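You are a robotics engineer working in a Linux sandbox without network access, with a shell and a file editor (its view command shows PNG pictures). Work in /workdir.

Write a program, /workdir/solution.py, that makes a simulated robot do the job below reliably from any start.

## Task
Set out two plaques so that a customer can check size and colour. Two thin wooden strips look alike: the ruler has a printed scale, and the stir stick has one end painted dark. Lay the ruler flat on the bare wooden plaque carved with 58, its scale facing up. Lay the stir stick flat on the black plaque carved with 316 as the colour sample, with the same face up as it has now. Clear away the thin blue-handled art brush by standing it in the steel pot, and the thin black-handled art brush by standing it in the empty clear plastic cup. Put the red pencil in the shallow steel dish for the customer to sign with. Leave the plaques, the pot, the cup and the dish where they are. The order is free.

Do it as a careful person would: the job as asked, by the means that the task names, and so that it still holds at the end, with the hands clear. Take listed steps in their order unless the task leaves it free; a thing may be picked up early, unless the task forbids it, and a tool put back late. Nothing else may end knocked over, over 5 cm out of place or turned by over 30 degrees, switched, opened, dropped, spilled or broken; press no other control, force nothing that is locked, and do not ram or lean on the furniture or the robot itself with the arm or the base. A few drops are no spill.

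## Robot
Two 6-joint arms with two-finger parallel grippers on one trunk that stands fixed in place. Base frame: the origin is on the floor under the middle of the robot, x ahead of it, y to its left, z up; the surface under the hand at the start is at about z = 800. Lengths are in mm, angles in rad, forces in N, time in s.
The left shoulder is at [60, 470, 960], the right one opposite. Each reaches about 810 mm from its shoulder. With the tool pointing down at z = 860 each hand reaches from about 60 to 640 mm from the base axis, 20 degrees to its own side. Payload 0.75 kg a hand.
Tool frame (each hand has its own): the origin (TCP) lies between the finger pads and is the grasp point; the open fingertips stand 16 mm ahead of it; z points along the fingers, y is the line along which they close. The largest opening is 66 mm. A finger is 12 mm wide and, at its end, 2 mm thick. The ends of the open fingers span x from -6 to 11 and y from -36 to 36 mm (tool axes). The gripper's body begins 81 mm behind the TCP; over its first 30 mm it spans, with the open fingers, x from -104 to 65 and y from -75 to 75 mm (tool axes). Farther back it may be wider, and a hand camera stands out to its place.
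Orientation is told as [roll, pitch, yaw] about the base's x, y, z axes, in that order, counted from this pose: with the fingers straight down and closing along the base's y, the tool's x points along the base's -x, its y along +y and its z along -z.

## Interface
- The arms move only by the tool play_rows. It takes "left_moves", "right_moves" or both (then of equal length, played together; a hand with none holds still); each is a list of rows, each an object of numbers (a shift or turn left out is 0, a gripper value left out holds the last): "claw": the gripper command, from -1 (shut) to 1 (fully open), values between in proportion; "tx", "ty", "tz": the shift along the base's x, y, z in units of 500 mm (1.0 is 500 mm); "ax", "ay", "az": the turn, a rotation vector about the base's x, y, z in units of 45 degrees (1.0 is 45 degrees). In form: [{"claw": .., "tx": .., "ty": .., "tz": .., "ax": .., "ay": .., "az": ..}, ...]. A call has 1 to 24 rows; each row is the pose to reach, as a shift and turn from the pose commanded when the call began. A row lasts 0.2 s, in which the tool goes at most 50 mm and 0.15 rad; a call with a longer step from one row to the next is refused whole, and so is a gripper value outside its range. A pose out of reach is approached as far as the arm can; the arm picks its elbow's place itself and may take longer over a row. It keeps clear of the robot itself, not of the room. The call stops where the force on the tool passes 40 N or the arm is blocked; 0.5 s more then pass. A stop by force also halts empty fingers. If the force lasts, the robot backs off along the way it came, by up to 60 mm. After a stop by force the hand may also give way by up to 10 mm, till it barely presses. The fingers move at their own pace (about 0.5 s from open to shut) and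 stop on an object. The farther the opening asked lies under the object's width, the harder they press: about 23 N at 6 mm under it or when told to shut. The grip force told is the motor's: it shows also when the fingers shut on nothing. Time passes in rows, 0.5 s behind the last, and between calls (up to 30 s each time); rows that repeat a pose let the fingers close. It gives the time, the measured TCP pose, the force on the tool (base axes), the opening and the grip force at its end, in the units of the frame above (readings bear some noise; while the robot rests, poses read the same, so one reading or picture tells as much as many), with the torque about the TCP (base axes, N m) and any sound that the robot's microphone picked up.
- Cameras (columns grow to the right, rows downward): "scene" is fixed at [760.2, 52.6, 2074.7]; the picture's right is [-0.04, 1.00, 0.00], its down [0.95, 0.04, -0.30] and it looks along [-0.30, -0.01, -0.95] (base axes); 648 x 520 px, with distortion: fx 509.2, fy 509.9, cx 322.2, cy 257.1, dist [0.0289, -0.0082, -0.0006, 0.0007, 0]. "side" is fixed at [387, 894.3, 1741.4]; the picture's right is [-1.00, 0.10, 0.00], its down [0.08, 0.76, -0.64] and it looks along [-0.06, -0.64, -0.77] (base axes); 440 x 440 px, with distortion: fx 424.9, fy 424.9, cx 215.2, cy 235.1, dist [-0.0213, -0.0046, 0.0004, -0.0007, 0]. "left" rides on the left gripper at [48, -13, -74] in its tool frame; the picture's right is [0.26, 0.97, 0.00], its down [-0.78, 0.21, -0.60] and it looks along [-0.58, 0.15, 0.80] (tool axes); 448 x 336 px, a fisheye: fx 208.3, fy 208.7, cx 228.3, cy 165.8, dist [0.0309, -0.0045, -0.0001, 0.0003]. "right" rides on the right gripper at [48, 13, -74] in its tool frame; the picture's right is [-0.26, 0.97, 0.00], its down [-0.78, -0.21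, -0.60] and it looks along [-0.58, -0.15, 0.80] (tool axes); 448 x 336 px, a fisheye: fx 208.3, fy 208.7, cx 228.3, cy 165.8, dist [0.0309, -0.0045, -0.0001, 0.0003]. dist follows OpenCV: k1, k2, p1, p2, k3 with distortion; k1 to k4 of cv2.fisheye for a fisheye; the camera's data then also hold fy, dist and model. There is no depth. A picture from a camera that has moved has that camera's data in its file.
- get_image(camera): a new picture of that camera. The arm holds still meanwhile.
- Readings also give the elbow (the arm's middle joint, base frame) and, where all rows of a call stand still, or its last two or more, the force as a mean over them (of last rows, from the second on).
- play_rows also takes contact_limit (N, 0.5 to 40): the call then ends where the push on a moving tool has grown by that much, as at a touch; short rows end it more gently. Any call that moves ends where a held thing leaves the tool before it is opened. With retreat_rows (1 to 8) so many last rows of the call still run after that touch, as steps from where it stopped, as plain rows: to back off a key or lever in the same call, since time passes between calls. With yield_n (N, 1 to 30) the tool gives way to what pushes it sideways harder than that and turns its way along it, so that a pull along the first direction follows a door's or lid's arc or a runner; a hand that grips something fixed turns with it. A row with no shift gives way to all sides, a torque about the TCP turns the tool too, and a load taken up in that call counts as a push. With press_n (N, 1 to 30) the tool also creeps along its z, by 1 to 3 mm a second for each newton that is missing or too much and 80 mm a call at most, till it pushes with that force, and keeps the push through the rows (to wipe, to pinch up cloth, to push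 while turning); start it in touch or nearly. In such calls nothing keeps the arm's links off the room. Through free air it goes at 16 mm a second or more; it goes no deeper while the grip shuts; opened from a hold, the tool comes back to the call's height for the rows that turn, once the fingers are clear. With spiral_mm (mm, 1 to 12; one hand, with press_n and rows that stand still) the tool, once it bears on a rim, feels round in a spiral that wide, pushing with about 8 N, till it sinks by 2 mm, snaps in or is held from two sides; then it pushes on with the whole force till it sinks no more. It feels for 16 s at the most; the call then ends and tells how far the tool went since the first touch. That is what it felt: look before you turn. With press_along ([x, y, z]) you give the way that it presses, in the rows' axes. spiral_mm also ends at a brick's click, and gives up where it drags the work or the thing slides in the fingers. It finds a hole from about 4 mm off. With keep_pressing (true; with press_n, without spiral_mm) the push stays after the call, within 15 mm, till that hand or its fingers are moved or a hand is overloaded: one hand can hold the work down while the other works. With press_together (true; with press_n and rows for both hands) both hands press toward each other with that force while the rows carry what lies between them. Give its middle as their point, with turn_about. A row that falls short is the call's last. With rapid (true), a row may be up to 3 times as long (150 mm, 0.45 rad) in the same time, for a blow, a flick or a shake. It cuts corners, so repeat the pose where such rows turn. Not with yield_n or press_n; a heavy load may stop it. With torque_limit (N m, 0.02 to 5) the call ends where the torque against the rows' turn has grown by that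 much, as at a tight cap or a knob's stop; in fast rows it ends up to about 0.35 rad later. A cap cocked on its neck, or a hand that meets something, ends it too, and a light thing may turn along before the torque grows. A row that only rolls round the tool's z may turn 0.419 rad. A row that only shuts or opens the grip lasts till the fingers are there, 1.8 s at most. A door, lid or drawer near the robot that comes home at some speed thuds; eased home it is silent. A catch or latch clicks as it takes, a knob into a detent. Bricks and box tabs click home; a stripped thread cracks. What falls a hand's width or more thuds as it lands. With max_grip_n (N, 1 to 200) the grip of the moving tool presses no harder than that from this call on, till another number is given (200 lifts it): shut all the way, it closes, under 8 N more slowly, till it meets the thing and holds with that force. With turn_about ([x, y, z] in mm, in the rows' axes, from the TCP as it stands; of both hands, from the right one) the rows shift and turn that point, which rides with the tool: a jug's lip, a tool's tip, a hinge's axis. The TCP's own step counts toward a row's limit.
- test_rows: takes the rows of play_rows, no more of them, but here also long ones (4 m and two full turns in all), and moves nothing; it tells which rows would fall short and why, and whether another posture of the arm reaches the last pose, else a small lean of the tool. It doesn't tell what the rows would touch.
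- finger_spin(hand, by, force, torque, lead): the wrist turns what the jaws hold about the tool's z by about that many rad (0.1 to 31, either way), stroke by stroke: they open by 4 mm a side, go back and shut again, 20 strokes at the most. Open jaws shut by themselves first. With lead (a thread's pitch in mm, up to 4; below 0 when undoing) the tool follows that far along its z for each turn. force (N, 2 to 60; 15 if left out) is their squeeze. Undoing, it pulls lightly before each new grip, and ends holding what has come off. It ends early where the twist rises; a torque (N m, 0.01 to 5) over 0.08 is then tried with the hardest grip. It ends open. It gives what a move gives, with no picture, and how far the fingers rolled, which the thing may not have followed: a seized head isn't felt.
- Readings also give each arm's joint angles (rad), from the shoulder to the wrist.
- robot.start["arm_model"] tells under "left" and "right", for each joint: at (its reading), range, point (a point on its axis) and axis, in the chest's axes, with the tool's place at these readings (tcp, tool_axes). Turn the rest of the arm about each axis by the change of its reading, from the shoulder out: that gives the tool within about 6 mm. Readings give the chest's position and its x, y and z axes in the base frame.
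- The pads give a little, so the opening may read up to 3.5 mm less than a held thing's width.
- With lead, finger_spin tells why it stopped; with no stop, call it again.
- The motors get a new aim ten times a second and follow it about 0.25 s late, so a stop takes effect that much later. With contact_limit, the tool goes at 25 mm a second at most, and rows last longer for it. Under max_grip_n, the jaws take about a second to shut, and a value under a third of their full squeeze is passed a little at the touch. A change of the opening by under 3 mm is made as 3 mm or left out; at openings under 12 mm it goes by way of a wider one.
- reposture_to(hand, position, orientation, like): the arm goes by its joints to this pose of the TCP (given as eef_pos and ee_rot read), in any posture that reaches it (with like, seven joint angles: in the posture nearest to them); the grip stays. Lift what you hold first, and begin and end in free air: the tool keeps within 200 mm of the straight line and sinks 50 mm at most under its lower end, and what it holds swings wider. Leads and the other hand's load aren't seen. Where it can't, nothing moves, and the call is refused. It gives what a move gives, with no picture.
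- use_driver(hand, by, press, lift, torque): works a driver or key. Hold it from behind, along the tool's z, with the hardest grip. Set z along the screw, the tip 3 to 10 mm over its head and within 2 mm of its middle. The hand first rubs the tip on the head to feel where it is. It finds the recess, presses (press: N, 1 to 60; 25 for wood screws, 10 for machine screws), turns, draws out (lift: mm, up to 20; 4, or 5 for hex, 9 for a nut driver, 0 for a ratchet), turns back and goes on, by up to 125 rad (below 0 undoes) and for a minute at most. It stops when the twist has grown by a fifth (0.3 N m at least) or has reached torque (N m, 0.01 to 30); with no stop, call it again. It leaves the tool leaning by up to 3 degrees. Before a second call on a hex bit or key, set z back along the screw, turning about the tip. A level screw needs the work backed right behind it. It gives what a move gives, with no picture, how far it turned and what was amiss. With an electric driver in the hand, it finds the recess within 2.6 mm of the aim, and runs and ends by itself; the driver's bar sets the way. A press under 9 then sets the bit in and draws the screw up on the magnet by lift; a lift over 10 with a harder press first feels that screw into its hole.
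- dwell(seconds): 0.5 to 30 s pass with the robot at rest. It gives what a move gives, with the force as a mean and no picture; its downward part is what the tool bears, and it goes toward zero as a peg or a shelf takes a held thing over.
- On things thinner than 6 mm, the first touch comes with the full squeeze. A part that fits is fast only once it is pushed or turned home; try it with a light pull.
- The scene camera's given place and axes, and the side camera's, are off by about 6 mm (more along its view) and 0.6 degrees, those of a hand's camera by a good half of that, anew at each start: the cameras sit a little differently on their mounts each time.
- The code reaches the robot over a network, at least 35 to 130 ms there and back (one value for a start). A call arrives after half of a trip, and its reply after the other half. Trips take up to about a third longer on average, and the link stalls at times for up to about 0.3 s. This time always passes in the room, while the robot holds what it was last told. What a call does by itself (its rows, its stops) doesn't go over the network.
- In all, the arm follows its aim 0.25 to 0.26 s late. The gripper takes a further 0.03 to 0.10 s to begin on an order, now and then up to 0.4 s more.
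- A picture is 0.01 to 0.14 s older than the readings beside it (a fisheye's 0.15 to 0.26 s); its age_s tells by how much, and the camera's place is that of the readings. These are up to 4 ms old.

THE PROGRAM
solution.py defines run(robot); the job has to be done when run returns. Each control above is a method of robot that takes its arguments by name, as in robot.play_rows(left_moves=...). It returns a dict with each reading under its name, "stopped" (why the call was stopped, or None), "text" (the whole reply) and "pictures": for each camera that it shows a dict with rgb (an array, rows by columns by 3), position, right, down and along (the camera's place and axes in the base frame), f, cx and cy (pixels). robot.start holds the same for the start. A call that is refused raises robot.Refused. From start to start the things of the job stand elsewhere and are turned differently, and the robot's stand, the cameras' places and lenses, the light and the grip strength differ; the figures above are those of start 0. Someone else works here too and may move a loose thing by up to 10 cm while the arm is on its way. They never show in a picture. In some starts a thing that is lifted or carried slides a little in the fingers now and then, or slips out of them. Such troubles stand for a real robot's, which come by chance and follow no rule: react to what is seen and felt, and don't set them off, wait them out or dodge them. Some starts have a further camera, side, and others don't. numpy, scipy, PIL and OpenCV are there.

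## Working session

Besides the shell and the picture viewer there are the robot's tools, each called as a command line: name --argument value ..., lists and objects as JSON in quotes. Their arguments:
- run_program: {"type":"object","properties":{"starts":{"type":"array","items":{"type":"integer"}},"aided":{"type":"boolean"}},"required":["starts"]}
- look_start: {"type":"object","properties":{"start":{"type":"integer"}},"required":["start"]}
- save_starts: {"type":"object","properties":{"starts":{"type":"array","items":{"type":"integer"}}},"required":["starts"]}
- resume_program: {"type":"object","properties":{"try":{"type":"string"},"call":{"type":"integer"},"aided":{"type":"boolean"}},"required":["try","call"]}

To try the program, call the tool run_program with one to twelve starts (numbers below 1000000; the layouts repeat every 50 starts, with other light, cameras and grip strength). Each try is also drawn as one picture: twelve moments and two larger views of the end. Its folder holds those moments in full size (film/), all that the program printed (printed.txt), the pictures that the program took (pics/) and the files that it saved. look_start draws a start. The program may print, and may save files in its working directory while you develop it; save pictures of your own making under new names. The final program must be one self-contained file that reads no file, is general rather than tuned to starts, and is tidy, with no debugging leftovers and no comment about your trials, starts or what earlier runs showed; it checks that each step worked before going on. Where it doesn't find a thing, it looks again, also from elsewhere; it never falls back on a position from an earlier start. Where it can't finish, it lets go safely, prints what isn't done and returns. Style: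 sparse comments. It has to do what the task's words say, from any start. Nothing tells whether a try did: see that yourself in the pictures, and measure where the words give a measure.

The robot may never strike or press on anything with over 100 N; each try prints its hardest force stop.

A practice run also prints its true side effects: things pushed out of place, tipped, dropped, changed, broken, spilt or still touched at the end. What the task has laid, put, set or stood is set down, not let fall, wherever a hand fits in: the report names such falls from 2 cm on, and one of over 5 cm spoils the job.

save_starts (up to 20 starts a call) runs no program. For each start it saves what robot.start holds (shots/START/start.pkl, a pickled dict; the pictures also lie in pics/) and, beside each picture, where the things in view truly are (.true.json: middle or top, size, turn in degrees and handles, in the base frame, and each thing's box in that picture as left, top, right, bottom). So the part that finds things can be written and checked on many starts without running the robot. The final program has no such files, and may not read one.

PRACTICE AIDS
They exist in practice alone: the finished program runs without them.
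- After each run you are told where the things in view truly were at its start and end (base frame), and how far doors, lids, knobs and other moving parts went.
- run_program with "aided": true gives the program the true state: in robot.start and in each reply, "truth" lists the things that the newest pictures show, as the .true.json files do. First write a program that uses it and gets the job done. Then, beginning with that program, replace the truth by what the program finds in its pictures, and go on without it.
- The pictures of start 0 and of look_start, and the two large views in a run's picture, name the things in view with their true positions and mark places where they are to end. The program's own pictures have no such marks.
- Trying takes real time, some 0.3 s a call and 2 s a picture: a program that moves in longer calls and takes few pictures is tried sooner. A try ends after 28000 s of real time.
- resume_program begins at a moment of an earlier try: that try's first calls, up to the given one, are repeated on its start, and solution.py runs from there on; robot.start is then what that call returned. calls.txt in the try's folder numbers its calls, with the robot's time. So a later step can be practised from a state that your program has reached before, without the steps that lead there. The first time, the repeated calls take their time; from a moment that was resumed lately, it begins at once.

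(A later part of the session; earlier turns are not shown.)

```bash
cd /workdir; cat src/d_world.py
```

```text
# ---------------------------------------------------------------- what is known, refined by every picture

def spread(shift_mm, turn_degrees):
    return np.r_[np.broadcast_to(shift_mm, 3), np.radians(np.broadcast_to(turn_degrees, 3))]


@dataclasses.dataclass
class Match:
    """How much of an outline was found in a picture, and how much of it should have been in view."""

    found: float = 0.0
    expected: float = 0.0

    @property
    def share(self):
        return self.found / max(self.expected, 1e-9)

    def confirms(self, share, least):
        return self.expected >= least and self.share >= share

    def refutes(self, share, least):
        return self.expected >= least and self.share < share


class World:
    """A Kalman filter over the things' poses, the cameras' mounts and the errors of the arms' readings."""

    ARM = np.r_[np.radians([1.3, 0.4, 0.4, 4.0, 2.4, 2.8]), 7, 7, 3]
    DRIFT = spread(1.6, 0.35)
    IN_HAND = spread([2.0, 0.25, 1.0], [2.5, 1.2, 0.4])
    CREEP = spread([1.5, 0.05, 0.5], [0.5, 0.7, 0.1])
    SLIDE = spread([9, 0.05, 1.5], [1, 10, 0.1])
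    FOUND = np.array([5.0, 5.0, 0.03])
    UNSTEADY = np.array([0.3, 0.3, 0.001])

    def __init__(self, mounts):
        self.things = make_things()
        self.mounts = mounts
        self.readings, self.openings, self.grips = {}, {}, {}
        self.held = dict.fromkeys(SIDE)
        self.aligned = set()
        sigmas = {"scene": spread([5, 5, 10], 0.5), "fringe": [0.25]}
        for hand in SIDE:
            sigmas.update({(hand, "arm"): self.ARM, (hand, "drift"): self.DRIFT,
                           (hand, "mount"): spread(3.2, 0.2), (hand, "grip"): self.IN_HAND})
        sigmas.update(dict.fromkeys(self.things, self.FOUND))
        ends = np.cumsum([len(sigma) for sigma in sigmas.values()])
        self.at = {key: slice(end - len(sigma), end) for (key, sigma), end in zip(sigmas.items(), ends)}
        self.x = np.zeros(ends[-1])
        self.P = np.diag(np.concatenate(list(sigmas.values())) ** 2)
        self.rng = np.random.default_rng(0)
        # The joints' offsets mostly cancel at the fingertips where the tool points down.
        for hand, place in itertools.product(SIDE, ([350, 400, 900], [450, 150, 900])):
            rows = self.error_rows(hand, joints_for(hand, Pose(np.multiply(place, [1, -SIDE[hand], 1]), DOWN)))
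            self.measure(rows[:3], np.zeros(3), 5.0)

    def measure(self, rows, surprise, noise):
        gain = self.P @ rows.T @ np.linalg.inv(rows @ self.P @ rows.T + noise ** 2 * np.eye(len(rows)))
        self.x = self.x + gain @ surprise
        self.P = self.P - gain @ rows @ self.P

    def reset(self, key, value, sigma):
        part = self.at[key]
        self.x[part] = value
        self.P[part, :] = self.P[:, part] = 0
        self.P[part, part] = np.diag(np.square(sigma))

    def loosen(self, key, sigma):
        self.P[self.at[key], self.at[key]] += np.diag(np.square(sigma))

    def state(self):
        return self.x.copy(), self.P.copy()

    def restore(self, state):
        self.x, self.P = state[0].copy(), state[1].copy()
        self.refresh()

    def put(self, thing, place, seat=FLAT):
        """Starts to follow a thing at (x, y, yaw)."""
        self.reset(thing.name, place, self.FOUND)
        thing.seat, thing.settled = seat, False
        thing.pose = Pose([*place[:2], 0], rot_z(place[2])) @ seat

    def seat(self, thing, place):
        """How a fallen thing comes to rest at (x, y, yaw): with its middle as low as what lies under it allows."""
        x, y = combinations(np.linspace(-1, 1, 61) * (thing.length / 2 - 5), np.array([-1, 1]) * max(thing.width / 2 - 5, 0))
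        points = Pose([*place[:2], TABLE], rot_z(place[2])).place(vectors(x, y, 0))
        eye, heights = points.mean(0) + 1e5 * UP, np.zeros(len(x))
        for under in self.known():
            beside = isinstance(under, Vessel) and norm(points - under.pose.p).min() > under.foot - 5
            if under is not thing and not isinstance(under, Border) and not beside:
                heights = np.maximum(heights, norm(points - eye) - under.crossing(eye, unit(points - eye)))
        roll = (None, None) if y.any() else (0, 0)
        z, along, across = optimize.linprog([1, 0, 0], -vectors(1, x, y), -heights, bounds=[(0, None), (None, None), roll]).x
        return Pose((TABLE + z) * UP, rot_y(-np.arctan(along)) @ rot_x(np.arctan(across)))

    def take(self, hand, thing):
        """The jaws centre what they grip, and turn it into line."""
        grip = self.tool(hand).inverse() @ thing.pose
        R = rot_z(-np.arctan(grip.R[1, 0] / grip.R[0, 0])) @ grip.R
        self.held[hand], self.grips[hand] = thing, Pose([grip.p[0], -R[1, 2] * thing.height / 2, grip.p[2]], R)
        self.reset((hand, "grip"), 0, self.IN_HAND)

    def grip(self, hand):
        """The held thing's pose in the tool frame."""
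        slide = self.x[self.at[hand, "grip"]]
        return Pose(slide[:3], rot(slide[3:])) @ self.grips[hand]

    def swing(self, hand):
        """How far the held thing has turned between the fingers since it was taken."""
        return abs(self.x[self.at[hand, "grip"]][4])

    def error_rows(self, hand, joints):
        """How the true tool lies off the read one, as a twist that is linear in the state."""
        tools = tool_at(hand, joints + 1e-5 * np.eye(7, 6))
        turns = np.column_stack([tools[6].twist_to(tools[joint]) for joint in range(6)]) * 1e5
        rows = np.zeros((6, len(self.x)))
        rows[:, self.at[hand, "arm"]] = np.hstack([turns, np.eye(6, 3)])
        rows[:, self.at[hand, "drift"]] = np.eye(6)
        return rows

    def joints(self, hand):
        return joints_for(hand, self.readings[hand])

    def tool(self, hand):
        return self.readings[hand].twisted(self.error_rows(hand, self.joints(hand)) @ self.x)

    def reading_for(self, hand, tool):
        """The joint angles that are read when the tool truly has this pose."""
        joints = joints_for(hand, tool)
        for _ in range(3):
            joints = joints_for(hand, tool.twisted(-self.error_rows(hand, joints) @ self.x))
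        return joints

    def known(self):
        return [thing for thing in self.things.values() if thing.pose]

    def lying(self):
        return [thing for thing in self.known() if not thing.settled and thing not in self.held.values()]

    def refresh(self):
        for thing in self.lying():
            x, y, yaw = self.x[self.at[thing.name]]
            thing.pose = Pose([x, y, 0], rot_z(yaw)) @ thing.seat
        for hand, thing in self.held.items():
            if thing:
                thing.pose = self.tool(hand) @ self.grip(hand)

    def moved(self, hand, reading):
        """Part of a reading's error changes with the posture, so what was learnt of it fades along the way."""
        if hand in self.readings:
            twist = self.readings[hand].twist_to(reading)
            keep = np.exp(-norm(twist[:3]) / 500 - norm(twist[3:]) / 2.5)
            part = self.at[hand, "drift"]
            self.x[part] *= keep
            self.P[part, :] *= keep
            self.P[:, part] *= keep
            self.loosen((hand, "drift"), self.DRIFT * np.sqrt(1 - keep ** 2))
        self.readings[hand] = reading
        self.refresh()

    def arm(self, hand):
        return arm_balls(hand, joints_for(hand, self.tool(hand)), self.openings[hand])

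    def true_view(self, camera, view):
        if camera in SIDE:
            return view.at(self.tool(camera) @ self.mounts[camera].twisted(self.x[self.at[camera, "mount"]]))
        return view.at(view.pose.twisted(self.x[self.at[camera]]))

    def sight(self, camera, view):
        """A test that tells which points the camera sees past the arms."""
        arms = [self.arm(hand) for hand in SIDE if hand != camera]
        covered = finger_mask(view, self.tool(camera), self.openings[camera]) if camera in SIDE else None

        def sees(points):
            pixels, offsets = view.project(points), points - view.pose.p
            seen = view.shows(pixels)
            if covered is not None:
                column, row = np.where(seen[:, None], pixels, 0).astype(int).T
                seen &= ~covered[row, column]
            for middles, radii in arms:
                seen &= first_hit(view.pose.p, unit(offsets), middles, radii + 4) > norm(offsets) + 15
            return seen
        return sees

    def standing_out(self, view, thing, edges):
        """The edge points that nothing hides and that stand out from what lies behind them."""
        offsets = edges.point + 3 * edges.out - view.pose.p
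        rays = unit(offsets)
        met = np.min([np.where(rays[:, 2] < -0.15, np.inf, 1e6)] + [
            neighbour.crossing(view.pose.p, rays) for neighbour in self.known() if neighbour is not thing], 0)
        plain = np.isinf(met) | (edges.kind == Edges.MARK) | isinstance(thing, Vessel)
        if thing in self.held.values() or thing.seat.p[2] > TABLE + 1:
            edges.kind[~plain] = Edges.ANY
            plain[:] = True
        return edges[plain & (met > norm(offsets) - 3)]

    def expected(self, camera, view, things):
        """The edge points that the picture should show, and whose they are."""
        sees, parts, owners = self.sight(camera, view), [], []
        for thing in things:
            if not thing.settled and not (thing in self.held.values() and thing is not self.held.get(camera)):
                edges = thing.edges(view)
                parts.append(self.standing_out(view, thing, edges[sees(edges.point)]))
                owners += [thing.name] * len(parts[-1].point)
        if camera in self.aligned and not self.held[camera] and self.openings[camera] > 15:
            tool, tips = self.tool(camera), finger_edges(self.openings[camera])
            parts.append(Edges(tool.place(tips.point), tips.along @ tool.R.T, tips.out @ tool.R.T, tips.mix))
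            owners += ["fingers"] * len(tips.point)
        return (Edges.join(parts), np.array(owners)) if owners else (None, None)

    def edge_search(self, camera, view, things):
        """For every expected edge point its pixel, its normal and how it shifts along that with the state."""
        edges, owners = self.expected(camera, view, things)
        if edges is None:
            return None
        pixels = view.project(edges.point)
        slopes = np.stack([view.project(edges.point + 0.1 * axis) - pixels for axis in np.eye(3)], -1) * 10
        along = np.einsum("nij,nj->ni", slopes, edges.along)
        normal = unit(along[:, ::-1] * [1, -1])
        normal *= np.sign(dots(np.einsum("nij,nj->ni", slopes, edges.out), normal))[:, None]
        pull = np.einsum("ni,nij->nj", normal, slopes)

        def twist_rows(centre, axes=np.eye(3)):
            return np.hstack([pull @ axes, np.cross(edges.point - centre, pull) @ axes])

        J = np.zeros((len(pixels), len(self.x)))
        J[:, self.at["fringe"]] = ((edges.kind <= Edges.END) & (owners != "fingers"))[:, None]
        for thing in self.lying():
            J[:, self.at[thing.name]] = twist_rows(thing.pose.p)[:, [0, 1, 5]] * (owners == thing.name)[:, None]
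        if camera in SIDE:
            tool, held = self.tool(camera), owners == getattr(self.held[camera], "name", "")
            J -= (twist_rows(tool.p) * ~(held | (owners == "fingers"))[:, None]) @ self.error_rows(camera, self.joints(camera))
            J[:, self.at[camera, "grip"]] = twist_rows(tool.p, tool.R) * held[:, None]
            J[:, self.at[camera, "mount"]] = -twist_rows(view.pose.p, tool.R)
        else:
            J[:, self.at[camera]] = -twist_rows(view.pose.p)
        pixels = pixels + normal * (J[:, self.at["fringe"]] @ self.x[self.at["fringe"]])[:, None]
        return EdgeSearch(view, edges, owners, pixels, normal, along, J, norm(pull))

    def align(self, hand, view):
        """Fits the camera's mount to the fingertips alone; it stays in doubt until their whole outline is found."""
        doubt = self.P.copy()
        self.aligned.add(hand)
        if not self.fit(hand, view, [])["fingers"].confirms(0.9, 10):
            self.aligned.remove(hand)
            self.P = doubt

    def look(self, camera, view):
        """Learns from a picture. A held thing counts as having slid only if that fits the picture clearly better."""
        thing = self.held.get(camera)
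        if not thing:
            if camera in SIDE and camera not in self.aligned:
                self.align(camera, view)
            return self.fit(camera, view, self.known())
        before, outcomes = self.state(), []
        for sigma in (self.CREEP, self.SLIDE):
            self.restore(before)
            self.loosen((camera, "grip"), sigma)
            outcomes.append((self.fit(camera, view, self.known()), self.state()))
        steady, slid = (seen[thing.name] for seen, _ in outcomes)
        seen, state = outcomes[int(slid.confirms(max(0.85, steady.share + 0.08), 6))]
        self.restore(state)
        return seen

    def fit(self, camera, view, things):
        """Fits the state to a picture. Gives, for each thing in view, how much of its outline was there."""
        self.reset("fringe", 0, [0.25])
        for thing in self.lying():
            self.loosen(thing.name, self.UNSTEADY)
        before, doubt, P = self.x.copy(), self.P, self.P
        inverse = np.linalg.inv(self.P)
        for step, reach in enumerate((None, None, 5, 3, 2, 2)):
            search = self.edge_search(camera, self.true_view(camera, view), things)
            if search is None:
                self.x = before
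                self.refresh()
                return collections.defaultdict(Match)
            if reach is None:
                self.x = self.x + search.best_shift(doubt / 9 ** step, self.rng)
            else:
                offset, firm = search.nearest_edges(reach)
                change = np.zeros_like(self.x)
                for _ in range(5):
                    agree = firm / (1 + ((offset - search.J @ change) / (search.noise * reach / 2)) ** 2) ** 2
                    weight = agree * search.weight / search.noise ** 2
                    P = np.linalg.inv(inverse + search.J.T @ (weight[:, None] * search.J))
                    change = P @ (search.J.T @ (weight * offset) + inverse @ (before - self.x))
                self.x = self.x + change
            self.refresh()
        self.P = (P + P.T) / 2
        there = firm * (np.abs(offset - search.J @ change) < np.where(search.across, 2.5, 1.6) * search.noise)
        parts = {}
        for name in set(search.owners):
            parts[name], parts[name, "ends"] = search.owners == name, (search.owners == name) & search.across
        return collections.defaultdict(Match, {key: Match(there[part] @ search.weight[part], search.weight[part].sum())
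                                               for key, part in parts.items()})


class EdgeSearch:
    """Looks for the picture's edges across the expected ones."""

    def __init__(self, view, edges, owners, pixels, normal, along, J, scale):
        self.view, self.edges, self.owners = view, edges, owners
        self.pixels, self.normal, self.along, self.J = pixels, normal, along, J
        self.across = (edges.kind == Edges.END) | (edges.kind == Edges.MARK)
        self.weight = np.where(self.across, 1, np.clip(1.3 * norm(along), 0.02, 1))
        self.noise = np.hypot(np.where(edges.kind >= Edges.FAINT, 0.9, 0.6), 0.25 * scale)

    def strengths(self, reach):
        """Edge strength every half pixel across the outline; 1 is just clear of the picture's grain."""
        offsets = np.arange(-reach - 2, reach + 2.1, 0.5)
        sideways = self.along * np.minimum(2, 2 / np.maximum(norm(self.along)[:, None], 1e-6))
        pixels = self.pixels[:, None] + offsets[:, None] * self.normal[:, None]
        colours = sum(self.view.colours(pixels + k * sideways[:, None]) for k in (-1, -0.5, 0, 0.5, 1)) / 5
        slopes = 2 * ndimage.gaussian_filter1d(colours, 1.6, order=1, axis=1)
        slope, kind = dots(slopes, self.edges.mix[:, None]), self.edges.kind[:, None]
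        return offsets, np.select([kind == Edges.SIDE, kind == Edges.END, kind == Edges.MARK, kind == Edges.FAINT],
                                  [slope / 2.5, slope / 4, np.maximum(slope / 4, norm(slopes) / 16), np.abs(slope) / 0.8],
                                  norm(slopes) / 5)

    def best_shift(self, doubt, rng):
        """A random search along the most doubtful ways of the state, for when the outlines may be far off."""
        root = np.linalg.cholesky(doubt)
        _, sizes, ways = np.linalg.svd(np.sqrt(self.weight / self.weight.sum())[:, None] * self.J @ root, full_matrices=False)
        if sizes[0] < 0.8:
            return 0
        modes = root @ ways[:min(9, (sizes > 0.25).sum())].T
        effect = self.J @ modes
        blur = max(1.0, sizes[0] / 2.5)
        offsets, strength = self.strengths(int(min(45, 4 * sizes[0] + 4)))
        strength = np.clip(strength / 2.5 - 0.2, 0, 1)
        mean, scatter, rows = np.zeros(modes.shape[1]), np.eye(modes.shape[1]), np.arange(len(effect))
        for width in np.geomspace(blur, 0.7, 8):
            wide = ndimage.gaussian_filter1d(ndimage.maximum_filter1d(strength, int(width) * 2 + 1, axis=1), 1.5 * width, axis=1)
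            tries = mean + rng.standard_normal((1500, len(mean))) @ np.linalg.cholesky(scatter).T
            index = np.clip(((tries @ effect.T - offsets[0]) * 2 + 0.5).astype(int), 0, len(offsets) - 1)
            score = wide[rows, index] @ self.weight - 0.5 * dots(tries, tries)
            best = tries[np.argsort(-score)[:80]]
            mean, scatter = best.mean(0), 1.2 * np.atleast_2d(np.cov(best.T)) + 1e-6 * np.eye(len(mean))
        return modes @ mean

    def nearest_edges(self, reach):
        offsets, strength = self.strengths(reach)
        left, middle, right = strength[:, 2:-4], strength[:, 3:-3], strength[:, 4:-2]
        peak = (middle >= left) & (middle > right) & (middle > 1)
        pick = (peak * np.sqrt(np.abs(middle)) * np.exp(-0.5 * (offsets[3:-3] / reach) ** 2)).argmax(1)
        a, b, c = (values[np.arange(len(pick)), pick] for values in (left, middle, right))
        fine = np.clip((a - c) / np.minimum(2 * (a - 2 * b + c), -1e-6), -0.5, 0.5)
        return offsets[3:-3][pick] + fine / 2, peak.any(1).astype(float)
```

```bash
cd /workdir; cat src/b_things.py src/c_search.py
```

```text
# ---------------------------------------------------------------- the things and their outlines

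# Colour mixes in which a thing is darker than the table.
WARM, COLD, RED, GREY = np.array([[-0.6, 0, 1], [1, 0, -0.4], [-0.2, 1, 0], [0.25, 0.25, 0.25]])
FLAT = Pose(TABLE * UP, np.eye(3))


class Edges:
    """Points on an outline, with its direction, the way out of the thing and the mix that shows it.

    An edge is a SIDE or an END against the table, a MARK within the thing, FAINT or against ANY ground.
    """

    FIELDS = ("point", "along", "out", "mix", "kind")
    SIDE, END, MARK, FAINT, ANY = range(5)

    def __init__(self, point, along, out, mix, kind=SIDE):
        count = len(point)
        self.point, self.along, self.out, self.mix = (np.broadcast_to(v, (count, 3)) for v in (point, along, out, mix))
        self.kind = np.broadcast_to(kind, count).copy()

    def __getitem__(self, chosen):
        return Edges(*(getattr(self, field)[chosen] for field in self.FIELDS))

    @staticmethod
    def join(parts):
        return Edges(*(np.concatenate([getattr(part, field) for part in parts]) for field in Edges.FIELDS))


class Thing:
    """Its x is its long axis and its origin is at its foot; seat is its height and tilt where it lies."""

    faint = False

    def __init__(self, name):
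        self.name = name
        self.pose = None
        self.seat = FLAT
        self.settled = False


class Slab(Thing):
    def __init__(self, name, length, width, height, jagged=0):
        super().__init__(name)
        self.length, self.width, self.height, self.jagged = length, width, height, jagged

    def edges(self, view):
        eye, x, y = view.pose.p, self.pose.R[:, 0], self.pose.R[:, 1]
        sides = [(x, y, self.length - 2 * self.jagged, self.width, Edges.SIDE)]
        if not self.jagged:
            sides.append((y, x, self.width, self.length, Edges.END))
        parts = []
        for (along, across, length, width, kind), sign in itertools.product(sides, (-1, 1)):
            middle = self.pose.p + sign * across * width / 2
            if (eye - middle) @ across * sign < 0:
                middle = middle + self.height * self.pose.R[:, 2]
            spots = np.linspace(5 - length / 2, length / 2 - 5, int(length / 6))
            parts.append(Edges(middle + np.outer(spots, along), along, sign * across, WARM, kind))
        return Edges.join(parts)

    def distance(self, points):
        half = np.array([self.length, self.width, self.height]) / 2
        beyond = np.abs(self.pose.local(points) - half * UP) - half
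        return norm(np.maximum(beyond, 0)) + np.minimum(beyond.max(-1), 0)

    def crossing(self, eye, rays):
        eye, rays = self.pose.local(eye), rays @ self.pose.R
        reach = (np.linspace(0, self.height, 3) - eye[2]) / np.minimum(rays[:, 2:], -0.01)
        spots = np.abs(eye[:2] + reach[..., None] * rays[:, None, :2])
        return np.where((spots < np.array([self.length, self.width]) / 2 + 1.5).all(-1), reach, np.inf).min(1)

    def balls(self):
        x, y = combinations(np.linspace(-0.5, 0.5, 21) * (self.length - 4), np.array([-0.5, 0.5]) * (self.width - 4))
        return vectors(x, y, self.height / 2), np.full(len(x), self.height / 2)

    def holds(self, thing):
        return self.spans(self.pose.local(thing.pose.place(thing.balls()[0])))

    def spans(self, points):
        return (np.abs(points[..., :2]) < [self.length / 2 - 8, self.width / 2 - 2]).all((-1, -2))

    def resting_poses(self, thing):
        """The ways, in its own frame, in which a strip can lie wholly on this plaque."""
        x, y, yaw = combinations(np.linspace(-40, 40, 9), np.linspace(-48, 48, 25), np.radians(np.linspace(-16, 16, 17)))
        poses = Pose(vectors(x, y, self.height), rot_z(yaw))
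        return poses[self.spans(poses.place(thing.balls()[0]))]


class Rod(Thing):
    """profile: (place, radius) pairs; plain: spans of even colour; rings: (place, way out) where one ends."""

    def __init__(self, name, profile, plain, rings):
        super().__init__(name)
        self.spots, self.radii = np.array(profile, float).T
        self.plain, self.rings = plain, rings
        self.length = self.spots[-1] - self.spots[0]
        self.width = self.height = 2 * self.radii.max()

    def radius(self, spot):
        return np.interp(spot, self.spots, self.radii)

    def axis(self, spots):
        return self.pose.place(np.outer(spots, [1, 0, 0]) + UP * self.height / 2)

    def edges(self, view):
        eye, x, parts = view.pose.p, self.pose.R[:, 0], []
        for start, end, mix in self.plain:
            spots = np.linspace(start, end, max(7, int((end - start) / 6)))
            middle = self.axis(spots)
            across = unit(np.cross(x, middle - eye))
            blur = 1.3 * norm(middle - eye) / view.focal[0]
            radius = (self.radius(spots) ** 4 + blur ** 4) ** 0.25
            for out in (across, -across):
                parts.append(Edges(middle + out * radius[:, None], x, out, mix))
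        for spot, sign, mix in self.rings:
            middle = self.axis([spot])[0]
            across = unit(np.cross(x, middle - eye))
            points = middle + np.outer([-0.35, 0, 0.35], across) * self.radius(spot) + np.cross(x, across) * self.radius(spot) * 0.85
            parts.append(Edges(points, across * 0.2, sign * x, mix, Edges.END if spot == self.spots[0] else Edges.MARK))
        return Edges.join(parts)

    def distance(self, points):
        local = self.pose.local(points) - UP * self.height / 2
        spot = np.clip(local[..., 0], self.spots[0], self.spots[-1])
        local[..., 0] -= spot
        return norm(local) - self.radius(spot)

    def crossing(self, eye, rays):
        spots = np.arange(self.spots[0], self.spots[-1], 3.0)
        return first_hit(eye, rays, self.axis(spots), self.radius(spots) + 2)

    def balls(self):
        spots = np.linspace(self.spots[0], self.spots[-1], 21)
        return vectors(spots, 0, self.height / 2), self.radius(spots)


class Vessel(Thing):
    def __init__(self, name, foot, rim, height, clear=False):
        super().__init__(name)
        self.foot, self.rim, self.height, self.faint = foot, rim, height, clear
        self.length = self.width = 2 * rim

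    def edges(self, view):
        parts = []
        for radius, height in [(self.rim, self.height)] + [(self.foot, 0)] * self.faint:
            angles = np.linspace(0, 2 * np.pi, int(radius * 1.1), endpoint=False)
            out = np.column_stack([np.cos(angles), np.sin(angles), 0 * angles])
            ring = Edges(self.pose.p + radius * out + height * UP, np.cross(UP, out), out, GREY, Edges.FAINT if self.faint else Edges.SIDE)
            parts.append(ring[unit(view.pose.p - ring.point)[:, 2] > 0.35])
        return Edges.join(parts)

    def distance(self, points):
        local = np.asarray(points) - self.pose.p
        beside = vectors(norm(local[..., :2]) - self.foot, local[..., 2])
        wall = np.array([self.rim - self.foot, self.height])
        return norm(beside - np.clip(beside @ wall / (wall @ wall), 0, 1)[..., None] * wall)

    def crossing(self, eye, rays):
        shares = np.linspace(0, 1, 12)
        reach = (TABLE + self.height * shares - eye[2]) / np.minimum(rays[:, 2:], -0.01)
        radial = norm(eye[:2] + reach[..., None] * rays[:, None, :2] - self.pose.p[:2])
        return np.where((radial < self.foot + (self.rim - self.foot) * shares + 1.5) & (reach > 0), reach, np.inf).min(1)

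    def holds(self, thing):
        return norm(thing.pose.place(thing.balls()[0])[:, :2] - self.pose.p[:2]).min() < self.foot - 5

    def resting_poses(self, thing):
        """The ways, in its own frame, in which a rod can lean on this vessel's rim."""
        heading, skew, inset = combinations(np.radians(np.arange(0, 360, 2)), np.linspace(-0.6, 0.6, 9), (3, 14, 28))
        foot = rot_z(heading + skew)[..., 0] * (inset - self.foot)[:, None] + 4 * UP
        way = unit(rot_z(heading) @ np.array([self.rim - 4, 0, self.height + 3]) - foot)
        R = rot_z(np.arctan2(way[:, 1], way[:, 0])) @ rot_y(-np.arcsin(way[:, 2]))
        return Pose(foot + R @ np.array([thing.length / 2, 0, -thing.height / 2]), R)


class Border(Thing):
    """An edge of the table, which lies on its +y side."""

    height = 0
    length = 0

    def edges(self, view):
        spots = np.arange(-self.length / 2, self.length / 2, 9.0)
        edges = Edges(self.pose.place(np.outer(spots, [1, 0, 0])), self.pose.R[:, 0], self.pose.R[:, 1], GREY)
        return edges[np.full(len(spots), self.pose.local(view.pose.p)[1] > 0)]

    def crossing(self, eye, rays):
        reach = (TABLE - eye[2]) / np.minimum(rays[:, 2], -0.01)
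        return np.where(self.pose.local(eye + reach[:, None] * rays)[:, 1] < 1.5, reach, np.inf)


def make_things():
    brush = [(-112, 1.1), (-82, 2.2), (-42, 3.2), (-2, 4.0), (23, 4.4), (38, 4.2), (51, 3.3), (82.5, 2.8), (90, 3.6), (100, 2.6), (112, 0.9)]
    pencil = [(-88.5, 3.5), (72.5, 3.5), (88.5, 0.6)]

    def art_brush(name, mix):
        return Rod(name, brush, [(-104, 48, mix), (86, 106, WARM)], [(-112, -1, mix), (51, 1, mix), (82.5, -1, WARM)])

    things = [
        Slab("ruler", 312, 34, 3), Slab("stir stick", 300, 27, 4),
        Slab("bare plaque", 399, 130, 19, jagged=32), Slab("black plaque", 399, 130, 19, jagged=32),
        art_brush("blue brush", COLD), art_brush("black brush", GREY),
        Rod("pencil", pencil, [(-58, 70, WARM)], [(-64, -1, RED), (72.5, 1, RED)]),
        Vessel("pot", 40, 40, 105), Vessel("cup", 35, 46.5, 85, clear=True), Vessel("dish", 64, 74.5, 41),
        Border("near edge"), Border("side edge")]
    return {thing.name: thing for thing in things}


def finger_edges(opening):
    """The outline of both fingertips as the hand's camera sees it, in the tool frame."""
    parts = []
    for sign in (-1, 1):
        corners = (np.array([[15, 15.55, -15], [8.6, 2.75, 16], [8.3, 0.2, 16.3], [-1.16, 0.2, 16.3], [-13.9, 3.6, -20]])
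                   + [0, opening / 2, 0]) * [1, sign, 1]
        for start, end, count, out in ((0, 1, 8, [1, sign, 0.5]), (2, 3, 4, [0, -sign, 0]), (3, 4, 8, [0, -sign, 0])):
            a, b = corners[start], corners[end]
            points = a + np.outer(np.linspace(0.15, 0.85, count), b - a)
            parts.append(Edges(points, unit(b - a), unit(np.array(out, float)), GREY))
    return Edges.join(parts)


def finger_mask(view, tool, opening):
    """Pixels that the fingers may cover."""
    mask = np.zeros(view.rgb.shape[:2], np.uint8)
    for sign in (-1, 1):
        hull = np.array([[8.6, 0, 16.3], [-1.2, 0, 16.3], [8.6, 3, 16], [15, 16, -15], [21, 28, -32], [27, 45, -45],
                         [24, 60, -70], [-14, 3, -20], [-26, 5, -55], [-30, 5, -80], [20, 0, -50], [0, 50, -90]])
        pixels = view.project(tool.place((hull + [0, opening / 2, 0]) * [1, sign, 1]))
        cv2.fillConvexPoly(mask, cv2.convexHull(pixels.round().astype(np.int32)), 1)
    return cv2.dilate(mask, np.ones((9, 9), np.uint8)) > 0


# ---------------------------------------------------------------- finding the things from above

class TopView:
    """The table as seen straight from above, in colours relative to its own white."""

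    CELL = 2.5
    XS, YS = np.arange(150, 880, CELL), np.arange(-800, 780, CELL)
    GRID = np.stack(np.meshgrid(XS, YS, indexing="ij"), -1)

    def __init__(self, view):
        self.view = view
        rgb, self.seen = self.level(TABLE + 3)
        self.white = self.fit_white(rgb)
        self.rgb = np.where(self.seen[..., None], rgb / self.white, 0.5).astype(np.float32)
        red, green, blue = np.moveaxis(self.rgb, -1, 0)
        self.bare = (self.rgb.min(-1) > 0.72) & (np.ptp(self.rgb, axis=-1) < 0.1)

    def points(self, height):
        return np.dstack([self.GRID, np.full(self.GRID.shape[:2], height)])

    def level(self, height):
        pixels = self.view.project(self.points(height))
        return self.view.colours(pixels), self.view.shows(pixels, 1)

    def fit_white(self, rgb):
        x, y = np.moveaxis((self.GRID - self.GRID.mean((0, 1))) / 700, -1, 0)
        terms = np.stack([1 + 0 * x, x, y, x * x, x * y, y * y], -1)
        few, colours = terms[::4, ::4][self.seen[::4, ::4]], rgb[::4, ::4][self.seen[::4, ::4]]
        white = np.median(colours[colours.min(1) >= np.percentile(colours.min(1), 65)], 0)
        for tolerance in (0.2, 0.1, 0.06):
            table = (np.abs(colours / white - 1) < tolerance).all(1)
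            factors = np.linalg.lstsq(few[table], colours[table], rcond=None)[0]
            white = few @ factors
        return np.maximum(terms @ factors, 20)

    def cell(self, points):
        index = np.round((np.asarray(points)[..., :2] - self.GRID[0, 0]) / self.CELL).astype(int)
        return tuple(np.moveaxis(np.clip(index, 0, np.array(self.seen.shape) - 1), -1, 0))

    def room(self, thing):
        """How far it is from each cell to anything but bare table and that thing."""
        own = thing.distance(self.points(TABLE)) < 10
        return ndimage.distance_transform_edt(ndimage.binary_closing(self.bare | own, np.ones((4, 4)))) * self.CELL

    def border(self, axis):
        """The line where the table begins along x (0) or y (1): its middle, direction and length."""
        table = np.moveaxis(ndimage.binary_opening(self.bare, np.ones((9, 9))), axis, 0)
        grid, seen = np.moveaxis(self.GRID, axis, 0), np.moveaxis(self.seen, axis, 0)
        first, lines = table.argmax(0), np.arange(table.shape[1])
        real = (first > 2) & seen[np.maximum(first - 3, 0), lines]
        points = grid[first, lines][real]
        if len(points) < 60:
            return None
        best = np.zeros(len(points), bool)
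        for a, b in np.random.default_rng(0).choice(len(points), (60, 2)):
            way = unit(points[b] - points[a])
            near = np.abs((points - points[a]) @ [-way[1], way[0]]) < 4
            if abs(way[1 - axis]) > 0.9 and near.sum() > best.sum():
                best = near
        if best.sum() < 60:
            return None
        way = np.linalg.svd(points[best] - points[best].mean(0), full_matrices=False)[2][0]
        way *= np.sign(-way[1] if axis == 0 else way[0])
        reach = np.percentile((points[best] - points[best].mean(0)) @ way, [2, 98])
        middle = points[best].mean(0) + way * reach.mean()
        return np.r_[middle, np.arctan2(way[1], way[0])], np.ptp(reach)

    def long_things(self, things, shown):
        """The best (score, x, y, yaw) for plaques, strips and rods; cells that are not shown count as bare."""
        layers = np.dstack([1 + shown[..., None] * (self.rgb - 1), 0.4 * ramp(self.GRID[..., 0], 730, 790)]).astype(np.float32)
        rows, columns = self.seen.shape
        best = {thing.name: (-np.inf,) for thing in things}
        eye = self.view.pose.p
        for degrees in np.arange(0, 180, 3.0) if things else ():
            c, s = np.cos(np.radians(degrees)), np.sin(np.radians(degrees))
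            size = np.array([abs(c) * rows + abs(s) * columns, abs(s) * rows + abs(c) * columns]).astype(int)
            back = np.array([[s, c, 0], [c, -s, 0]])
            back[:, 2] = np.array([columns, rows]) / 2 - back[:, :2] @ size / 2
            *colours, out_of_reach = cv2.split(cv2.warpAffine(
                layers, back, tuple(size.tolist()), flags=cv2.INTER_LINEAR | cv2.WARP_INVERSE_MAP, borderValue=(0.5,) * 4))
            patterns = Patterns(colours, self.CELL)
            for thing in things:
                for half_turns, score in enumerate(patterns.scores(thing.name)):
                    _, top, _, spot = cv2.minMaxLoc(score - out_of_reach)
                    yaw = np.radians(degrees + 180 * half_turns)
                    if thing.pose and thing.name == "stir stick":
                        top += 0.04 * np.cos(yaw - thing.pose.yaw)
                    if top > best[thing.name][0]:
                        place = self.GRID[0, 0] + (back @ np.r_[spot, 1])[::-1] * self.CELL
                        place += (eye[:2] - place) * (0.7 * thing.height - 3) / (eye[2] - TABLE)
                        best[thing.name] = (top, *place, yaw)
        return best

    def vessel(self, vessel, shown):
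        """The best (score, x, y, yaw) for a round thing, from its rim and the shade inside it."""
        rgb = (self.level(TABLE + vessel.height)[0] / self.white).astype(np.float32)
        grey = cv2.GaussianBlur(rgb.mean(-1), (0, 0), 0.8)
        slope = [cv2.Sobel(grey, cv2.CV_32F, *order, scale=1 / 8) for order in ((0, 1), (1, 0))]
        full = 0.012 if vessel.faint else 0.05
        votes, angles = np.zeros_like(grey), np.linspace(0, 2 * np.pi, 48, endpoint=False)
        for c, s in zip(np.cos(angles).tolist(), np.sin(angles).tolist()):
            outward, around = slope[0] * c + slope[1] * s, np.abs(slope[1] * c - slope[0] * s)
            vote = ramp((np.abs(outward) if vessel.faint else outward) - 1.5 * around, 0, full)
            votes += shift(vote, s * vessel.rim / self.CELL, c * vessel.rim / self.CELL) / len(angles)
        disc = cv2.getStructuringElement(cv2.MORPH_ELLIPSE, (int(1.8 * vessel.rim / self.CELL) | 1,) * 2).astype(np.float32)

        def inside(image):
            return cv2.filter2D(image, -1, disc / disc.sum())

        shade = inside(grey)
        if vessel.faint:
            spread = np.sqrt(np.maximum(inside(grey ** 2) - shade ** 2, 0))
            fits = ramp(shade, 0.6, 0.72) * ramp(shade, 1.0, 0.96) * ramp(spread, 0.17, 0.11)
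        else:
            fits = ramp(shade, 0.95, 0.8) * ramp(shade, 0.12, 0.2)
        _, top, _, (column, row) = cv2.minMaxLoc(votes * fits * shown * ramp(inside(np.ptp(rgb, axis=-1)), 0.16, 0.1))
        return top, self.XS[row], self.YS[column], 0.0


def shift(image, right, down):
    """The image as read so many pixels to the right and down."""
    matrix = np.array([[1, 0, right], [0, 1, down]], float)
    return cv2.warpAffine(image, matrix, image.shape[1::-1], flags=cv2.INTER_LINEAR | cv2.WARP_INVERSE_MAP,
                          borderMode=cv2.BORDER_REPLICATE)


class Patterns:
    """How well each long thing matches a top view, lying along its rows."""

    def __init__(self, colours, cell):
        self.cell = cell
        self.red, self.green, self.blue = colours

    def wood(self):
        return ramp((self.red - self.blue) / (self.red + 0.1), 0.07, 0.17) * ramp(self.red, 0.35, 0.55)

    def dark(self):
        return ramp(self.red, 0.7, 0.45)

    def dark_line(self):
        return self.line(1 - self.green, 0.27)

    def warm_line(self):
        return self.tinted_line(self.red - self.blue, 0.11)

    def blue_line(self):
        return self.tinted_line(self.blue - self.red, 0.07)

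    def box(self, image, start, end, width=0, aside=0):
        size = round(abs(end - start) / self.cell) | 1, round(width / self.cell) | 1
        mean = image if size == (1, 1) else cv2.blur(image, size, borderType=cv2.BORDER_CONSTANT)
        return np.roll(mean, (-round(aside / self.cell), -round((start + end) / 2 / self.cell)), (0, 1))

    def band(self, image, width, flank):
        return self.box(image, 0, 0, width) - (self.box(image, 0, 0, 0, flank) + self.box(image, 0, 0, 0, -flank)) / 2

    def line(self, image, full):
        flanks = np.maximum(self.box(image, 0, 0, 0, 8), self.box(image, 0, 0, 0, -8))
        return ramp(cv2.dilate(image, np.ones((2, 1))) - flanks, 0.2 * full, full)

    def tinted_line(self, tint, full):
        """Where the camera smears colours, such a line shows only as a dark one within a patch of its tint."""
        return np.maximum(self.line(tint, full), self.dark_line * ramp(tint, 0.3 * full, 0.75 * full))

    def two_parts(self, first, first_span, second, second_span, share):
        return [share * self.box(first, *way * np.array(first_span)) + (1 - share) * self.box(second, *way * np.array(second_span))
                for way in (1, -1)]

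    def scores(self, name):
        """One map, or one for each way round if the ends are unlike."""
        box = self.box
        if name == "ruler":
            beyond = np.maximum(self.wood, self.dark)
            ends = box(beyond, 160, 180, 27) + box(beyond, -180, -160, 27)
            return [box(self.band(self.wood, 27, 25), -156, 156) - 0.15 * ends]
        if name == "stir stick":
            return self.two_parts(self.band(self.wood, 20, 21), (-150, 62), self.band(self.dark, 20, 21), (68, 150), 0.6)
        if name == "bare plaque":
            ends = box(self.wood, 183, 225, 120) + box(self.wood, -225, -183, 120)
            return [box(self.band(self.wood, 120, 73), -183, 183) - 0.15 * ends]
        if name == "black plaque":
            solid = np.maximum(self.dark, self.wood)
            ends = np.minimum(box(self.dark, 125, 183, 120), box(self.dark, -183, -125, 120))
            digits = ramp(box(self.wood, -100, 100, 100), 0.05, 0.2)
            return [(box(self.band(solid, 120, 73), -183, 183) + ends + digits) / 3]
        tip = cv2.dilate(self.warm_line, np.ones((3, 1)))
        if name == "pencil":
            return self.two_parts(self.tinted_line(self.red - self.green, 0.09), (-64, 72), tip, (73, 83), 0.94)
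        handle = self.blue_line if name == "blue brush" else self.dark_line * (1 - self.blue_line) * (1 - self.warm_line)
        return self.two_parts(handle, (-105, 51), tip, (84, 106), 0.75)
```

```bash
cd /workdir; cat dev/build.py dev/trace.py dev/ok.py dev/tplan.py dev/ed.py dev/m.py; ls runs; ls dev
```

```text
import glob,sys
def text(upto='z',extra=None):
    s=''.join(open(f).read() for f in sorted(glob.glob('/workdir/src/*.py')) if f.split('/')[-1][0]<=upto)
    return s+(open(extra).read() if extra else '')
if __name__=='__main__':
    s=text('z',sys.argv[1] if len(sys.argv)>1 else None).rstrip()+'\n'
    open('/workdir/solution.py','w').write(s); open('/workdir/dev/sol.py','w').write(text())


# ======== development tracing
import pickle, time, traceback
np.set_printoptions(linewidth=250, suppress=True, precision=1)
_LOG, _CALLS, _STATE = [], [], {}
_TN = {'pot': 'brush pot', 'cup': 'mixing cup', 'dish': 'steel parts dish', 'blue brush': 'art brush', 'black brush': 'art brush'}
def _log(*a): _LOG.append(f"[{len(_CALLS)}] " + ' '.join(map(str, a)))
class _Proxy:
    def __init__(s, r): s._r = r; s.start = r.start; s.Refused = r.Refused
    def __getattr__(s, n):
        def f(**k):
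            r = getattr(s._r, n)(**k); _CALLS.append((n, k, r)); _STATE['r'] = r
            if n == 'play_rows':
                _STATE['move'] = r
                for l in r['text'].split('\n'):
                    if 'reach' in l or not l.startswith(('clock', 'left', 'right', 'chest', 'truth', 'taken', 'stops so far')) and l.strip(): _log('TEXT', l[:300])
                if 'press_n' in k:
                    h = 'left' if 'left_moves' in k else 'right'; _log(' press', r[h + '_eef_pos'], r[h + '_force'], r[h + '_opening'], r['clock'])
            return r
        return f
def _truth(t):
    T = [x for x in _STATE.get('r', {}).get('truth', []) if x['name'] == _TN.get(t.name, t.name)]
    return min(T, key=lambda x: norm(np.array(x['centre']) - t.pose.p), default=None)
def _wrap(cls, name, after=None, before=None):
    old = getattr(cls, name)
    def new(s, *a, **k):
        if before: before(s, *a, **k)
        r = old(s, *a, **k)
        if after: after(s, r, *a, **k)
        return r
    setattr(cls, name, new)
def _b_look(w, cam, v, *a, **k): _STATE['tool'] = {h: w.tool(h) for h in SIDE}
def _a_look(w, r, cam, v, *a, **k):
    o = ''
    for h in SIDE:
        if h == cam:
            d = _STATE['tool'][h].twist_to(w.tool(h)); o += f" d{h[0]} {d[:3]}{np.degrees(d[3:])}"
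        t = w.held[h]
        if t and h == cam:
            g = w.x[w.at[h, 'grip']]; o += f" grip {g[:3]}{np.degrees(g[3:])}"; x = _truth(t)
            if x: o += f" est-true {t.pose.place([0, 0, t.height / 2]) - x['centre']} tilt {np.degrees(np.arcsin(t.pose.R[2, 0])):.0f}/{x['tilt']} yaw {np.degrees(np.arctan2(t.pose.R[1, 0], t.pose.R[0, 0])):.0f}/{x['yaw']}"
    _log('look', cam, ' '.join(f"{(n if isinstance(n, str) else 'e').replace(' ', '')[:7]}:{x.found:.0f}/{x.expected:.0f}" for n, x in sorted(r.items(), key=lambda i: i[0] if isinstance(i[0], str) else i[0][0] + 'e') if x.expected), o)
    if 'search' in _STATE and r:
        s, (off, firm) = _STATE['search']; im = cv2.resize(v.rgb.astype(np.uint8), None, fx=2, fy=2, interpolation=cv2.INTER_CUBIC)
        for u, a in zip(s.pixels, firm * (np.abs(off) < 1.6 * s.noise)): cv2.circle(im, tuple(((u + .5) * 2 - .5).round().astype(int).tolist()), 1, (0, 255, 0) if a > .3 else (255, 0, 0), -1)
        _STATE.setdefault('ims', {})[len(_CALLS)] = cv2.imencode('.jpg', im[..., ::-1])[1]
_wrap(World, 'look', _a_look, _b_look)
_wrap(World, 'align', lambda w, r, h, v: _log('ALIGN', h, h in w.aligned, w.x[w.at[h, 'mount']][:3]))
_wrap(EdgeSearch, 'nearest_edges', lambda s, r, *a: _STATE.update(search=(s, r)))
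def _a_follow(a, r, poses, *x, **k):
    d = poses[-1].twist_to(a.tool); m = _STATE['move']
    _log(' move', a.hand[0], 'P' if k.get('push') else '', poses[-1].p.round(), 'err', d[:3], np.degrees(d[3:]), 'F', m[a.hand + '_force'], 'o', a.opening, 't', m['clock'])
_wrap(Arm, 'follow', _a_follow)
_wrap(Arm, 'touch', lambda a, r, p: _log(' touched', p.twist_to(a.tool)[:3]))
_wrap(Arm, 'set_opening', lambda a, r, o, *x, **k: _log(' jaws', o, '->', a.opening, _STATE['move'][a.hand + '_grip_force'], a.tool.p, _STATE['move']['text'][-90:].replace('\n', ' ') if 'ound' in _STATE['move']['text'] else ''))
def _show(p):
    g = p.grasp
    return f"{p.thing.name}>{p.target.name} {p.hand} cost {p.cost:.0f} spot {g.place(FINGERTIP)[0]:.0f} pitch {np.degrees(np.arcsin(g.R[0, 2])):.0f} flip {int(g.R[0, 0] > 0)} goal {p.goal.p}"
_wrap(Job, 'pick', before=lambda j, p, *a: _log('PICK', _show(p)))
_wrap(Job, 'deliver', before=lambda j, p: _log('DELIVER', _show(p)))
_wrap(Job, 'drag', before=lambda j, p: _log('DRAG', _show(p), p.entry))
_wrap(TopView, 'long_things', lambda t, r, *a: r and _log('FOUND', {k: np.round(v, 2).tolist() for k, v in r.items()}))
_wrap(TopView, 'vessel', lambda t, r, v, *a: _log('FOUND', v.name, np.round(r, 2).tolist()))
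_wrap(View, 'changes', lambda v, r, e, p: p.shape[1] < 100 and _STATE.setdefault('shares', []).append(f"{r.mean(-1).max():.2f}"))
_wrap(World, 'seat', lambda w, r, t, p: _log('SEAT', t.name, r.p[2].round(1), np.degrees(turn_of(r.R))))
def _a_survey(j, r, *a, **k):
    o = []
    for t in j.things.values():
        x = t.pose and _truth(t)
        if x: o.append(f"{t.name[:7]}{'*' * t.settled} {(t.pose.p[:2] - x['centre'][:2]).round()}")
        elif not t.pose: o.append(t.name + ' LOST')
    _log('SURVEY', ' '.join(o), 'shares', *_STATE.pop('shares', []))
_wrap(Job, 'survey', _a_survey)
_init = Setback.__init__
def _sb(s, *a): _init(s, *a); _log('SETBACK', *a)
Setback.__init__ = _sb
_run = run
def run(robot):
    t0 = time.process_time()
    try:
        _run(_Proxy(robot))
    except Exception:
        _log(traceback.format_exc()); print(traceback.format_exc())
    finally:
        _log('cpu', time.process_time() - t0)
        open('log.txt', 'w').write('\n'.join(_LOG) + '\n')
        pickle.dump((robot.start, _CALLS, _STATE.get('ims')), open('calls.pkl', 'wb'))
import sys,glob,re
# one line of setbacks and notable events per run
for d in sys.argv[1:]:
    L=open(d+'/log.txt').read().split('\n')
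    ev=[l for l in L if re.search('SETBACK|DRAG|Traceback|LOST|>table.* cost',l) and 'DELIVER' not in l]
    F=max([abs(float(m.group(1))) for l in L for m in [re.search(r'(?:F|press \[[^\]]*\]) \[[^,]*,[^,]*, ([^\]]*)\]',l)] if m])
    print(d.split('/')[-1],'Fz',F,'|',' | '.join(e[:70] for e in ev))
from tw import *
from truth import load
def truth_world(s):
    T=truth(s); w=World({})
    for h in SIDE: w.moved(h,PARKED[h]); w.openings[h]=66
    for n,t in w.things.items():
        if TN.get(n,n) in T: tt=T[TN.get(n,n)]; w.put(t,[*tt['centre'][:2],0 if n in TN else np.radians(tt['yaw'])])
    return w
def show(p):
    if not p: return 'NONE'
    g=p.grasp; tip=g.place(FINGERTIP); pitch=np.degrees(np.arcsin(g.R[0,2])); o=f"{p.hand[0]}{p.cost:.0f} s{tip[0]:.0f} p{pitch:.0f} f{int(g.R[0,0]>0)}"
    if not p.drag:
        q=min(joints_for(p.hand,p.thing.pose@g)[2],joints_for(p.hand,p.target.pose@p.goal@g)[2])
        if q<0.85: o+=f' Q{q:.2f}'
    if isinstance(p.target,Slab) and not p.drag: o+=f" @{p.goal.p[0]:.0f},{p.goal.p[1]:.0f},{np.degrees(np.arcsin(abs(p.goal.R[2,1]))):.0f}"
    if p.drag: return o+f' DRAG{p.entry.round()}'
    if p.target.name=='table': o+=f" R{p.target.pose.p[0]:.0f},{p.target.pose.p[1]:.0f}"
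    return o
if __name__=='__main__':
  for s in map(int,sys.argv[1:]) if len(sys.argv)>1 else range(40):
    w=truth_world(s); pl=Planner(w); top=TopView(View(load(s)['pictures']['scene'])); o=[]; t0=time.time()
    x=top.GRID[...,0]; b=top.border(0); top.bare=(x>(b[0][0] if b else 250))&(np.abs(top.GRID[...,1])<600)
    for n,tn in TARGETS.items():
        th=w.things[n]; p=pl.plan(th,w.things[tn],top); t=show(p)
        if p and p.target.name=='table':
            th.pose=p.target.pose; p=pl.plan(th,w.things[tn],top); t+=' > '+show(p)
        if p: th.pose=p.target.pose@p.goal; th.settled=True
        o.append(t)
    print(s,' | '.join(o),f'{time.time()-t0:.1f}s')
def edit(p,*pairs):
    p='/workdir/src/'+p; s=open(p).read()
    for a,b in zip(pairs[::2],pairs[1::2]):
        if isinstance(a,tuple): a=s[s.index(a[0]):s.index(a[1])]
        assert s.count(a)==1,a; s=s.replace(a,b)
    open(p,'w').write(s)
import pickle,sys,cv2,numpy as np
st,calls,ims=pickle.load(open('/workdir/runs/'+sys.argv[1]+'/calls.pkl','rb')); out=[]
W=int(sys.argv[2])
for a in sys.argv[3:]:
    raw=a.endswith('r'); i=int(a.rstrip('r'))
    im=list(calls[i-1][2]['pictures'].values())[0]['rgb'][...,::-1] if raw or i not in ims else cv2.imdecode(ims[i],1)
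    im=cv2.resize(im,(W,W*3//4),interpolation=cv2.INTER_AREA if im.shape[1]>W else cv2.INTER_CUBIC); cv2.putText(im,a,(4,16),0,.6,(0,255,255),2); out.append(im)
n=max(1,1344//W); out+=[out[0]*0]*(-len(out)%n)
cv2.imwrite('/workdir/view/h.png',np.vstack([np.hstack(out[i:i+n]) for i in range(0,len(out),n)]))
003_start0
004_start1
004_start18
005_start0
006_start1
006_start2
006_start3
006_start4
007_start10
007_start11
007_start12
007_start5
007_start6
007_start7
007_start8
007_start9
008_start10
008_start18
008_start5
008_start8
009_start10
009_start13
009_start14
009_start15
009_start16
009_start17
010_start16
010_start17
011_start19
011_start20
011_start21
011_start22
011_start23
011_start24
011_start25
011_start26
011_start27
011_start28
012_start26
012_start29
012_start30
012_start31
012_start32
012_start33
012_start34
012_start35
012_start36
012_start37
012_start38
012_start39
013_start31
013_start32
014_start30
014_start32
014_start37
014_start50
014_start51
014_start52
014_start53
014_start54
014_start56
014_start57
014_start59
014_start61
015_start51
015_start52
015_start53
015_start54
015_start56
015_start59
015_start60
015_start62
016_start52
016_start59
016_start60
016_start63
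016_start64
016_start65
016_start66
016_start67
017_start68
017_start69
017_start70
018_start100
018_start103
018_start106
018_start109
018_start112
018_start115
018_start118
018_start121
018_start124
018_start127
019_start68
019_start69
019_start72
019_start75
020_start71
020_start73
020_start74
020_start76
020_start77
020_start78
020_start79
020_start80
020_start81
020_start82
020_start83
020_start84
021_start101
021_start102
021_start104
021_start105
021_start107
021_start108
021_start110
021_start85
021_start86
021_start87
021_start88
021_start89
022_start101
022_start111
022_start113
022_start114
022_start116
022_start117
022_start119
022_start120
022_start122
022_start123
022_start125
022_start126
replay
al.py
al2.py
boot.pkl
boot.py
build.py
c1.py
c2.py
c3.py
c4.py
ch.py
ed.py
ev.py
exp1.py
exp2.py
exp3.py
exp4.py
exp5.py
fing.py
fing2.py
firsts.pkl
firsts.py
fit2.py
fitpost.py
fr.py
fz.py
gr.py
held.py
held2.py
hy.py
inplace.py
lo.py
lo2.py
load2.py
lying.py
m.py
margins.py
mont.py
moves.py
mv.py
mv2.py
mv3.py
occl.py
ok.py
onpl.py
ortho.py
pert.py
pert2.py
piv.py
piv2.py
piv3.py
post.pkl
post2.pkl
prof.py
replay.py
sagr.py
shapes.py
shapes2.py
snap.py
snap2.py
sol.py
src_old
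t2.py
t3.py
tplan.py
tr.py
trace.py
truth.py
tsearch.py
tw.py
tw2.py
tw3.py
v1.py
v2.py
way.py
```

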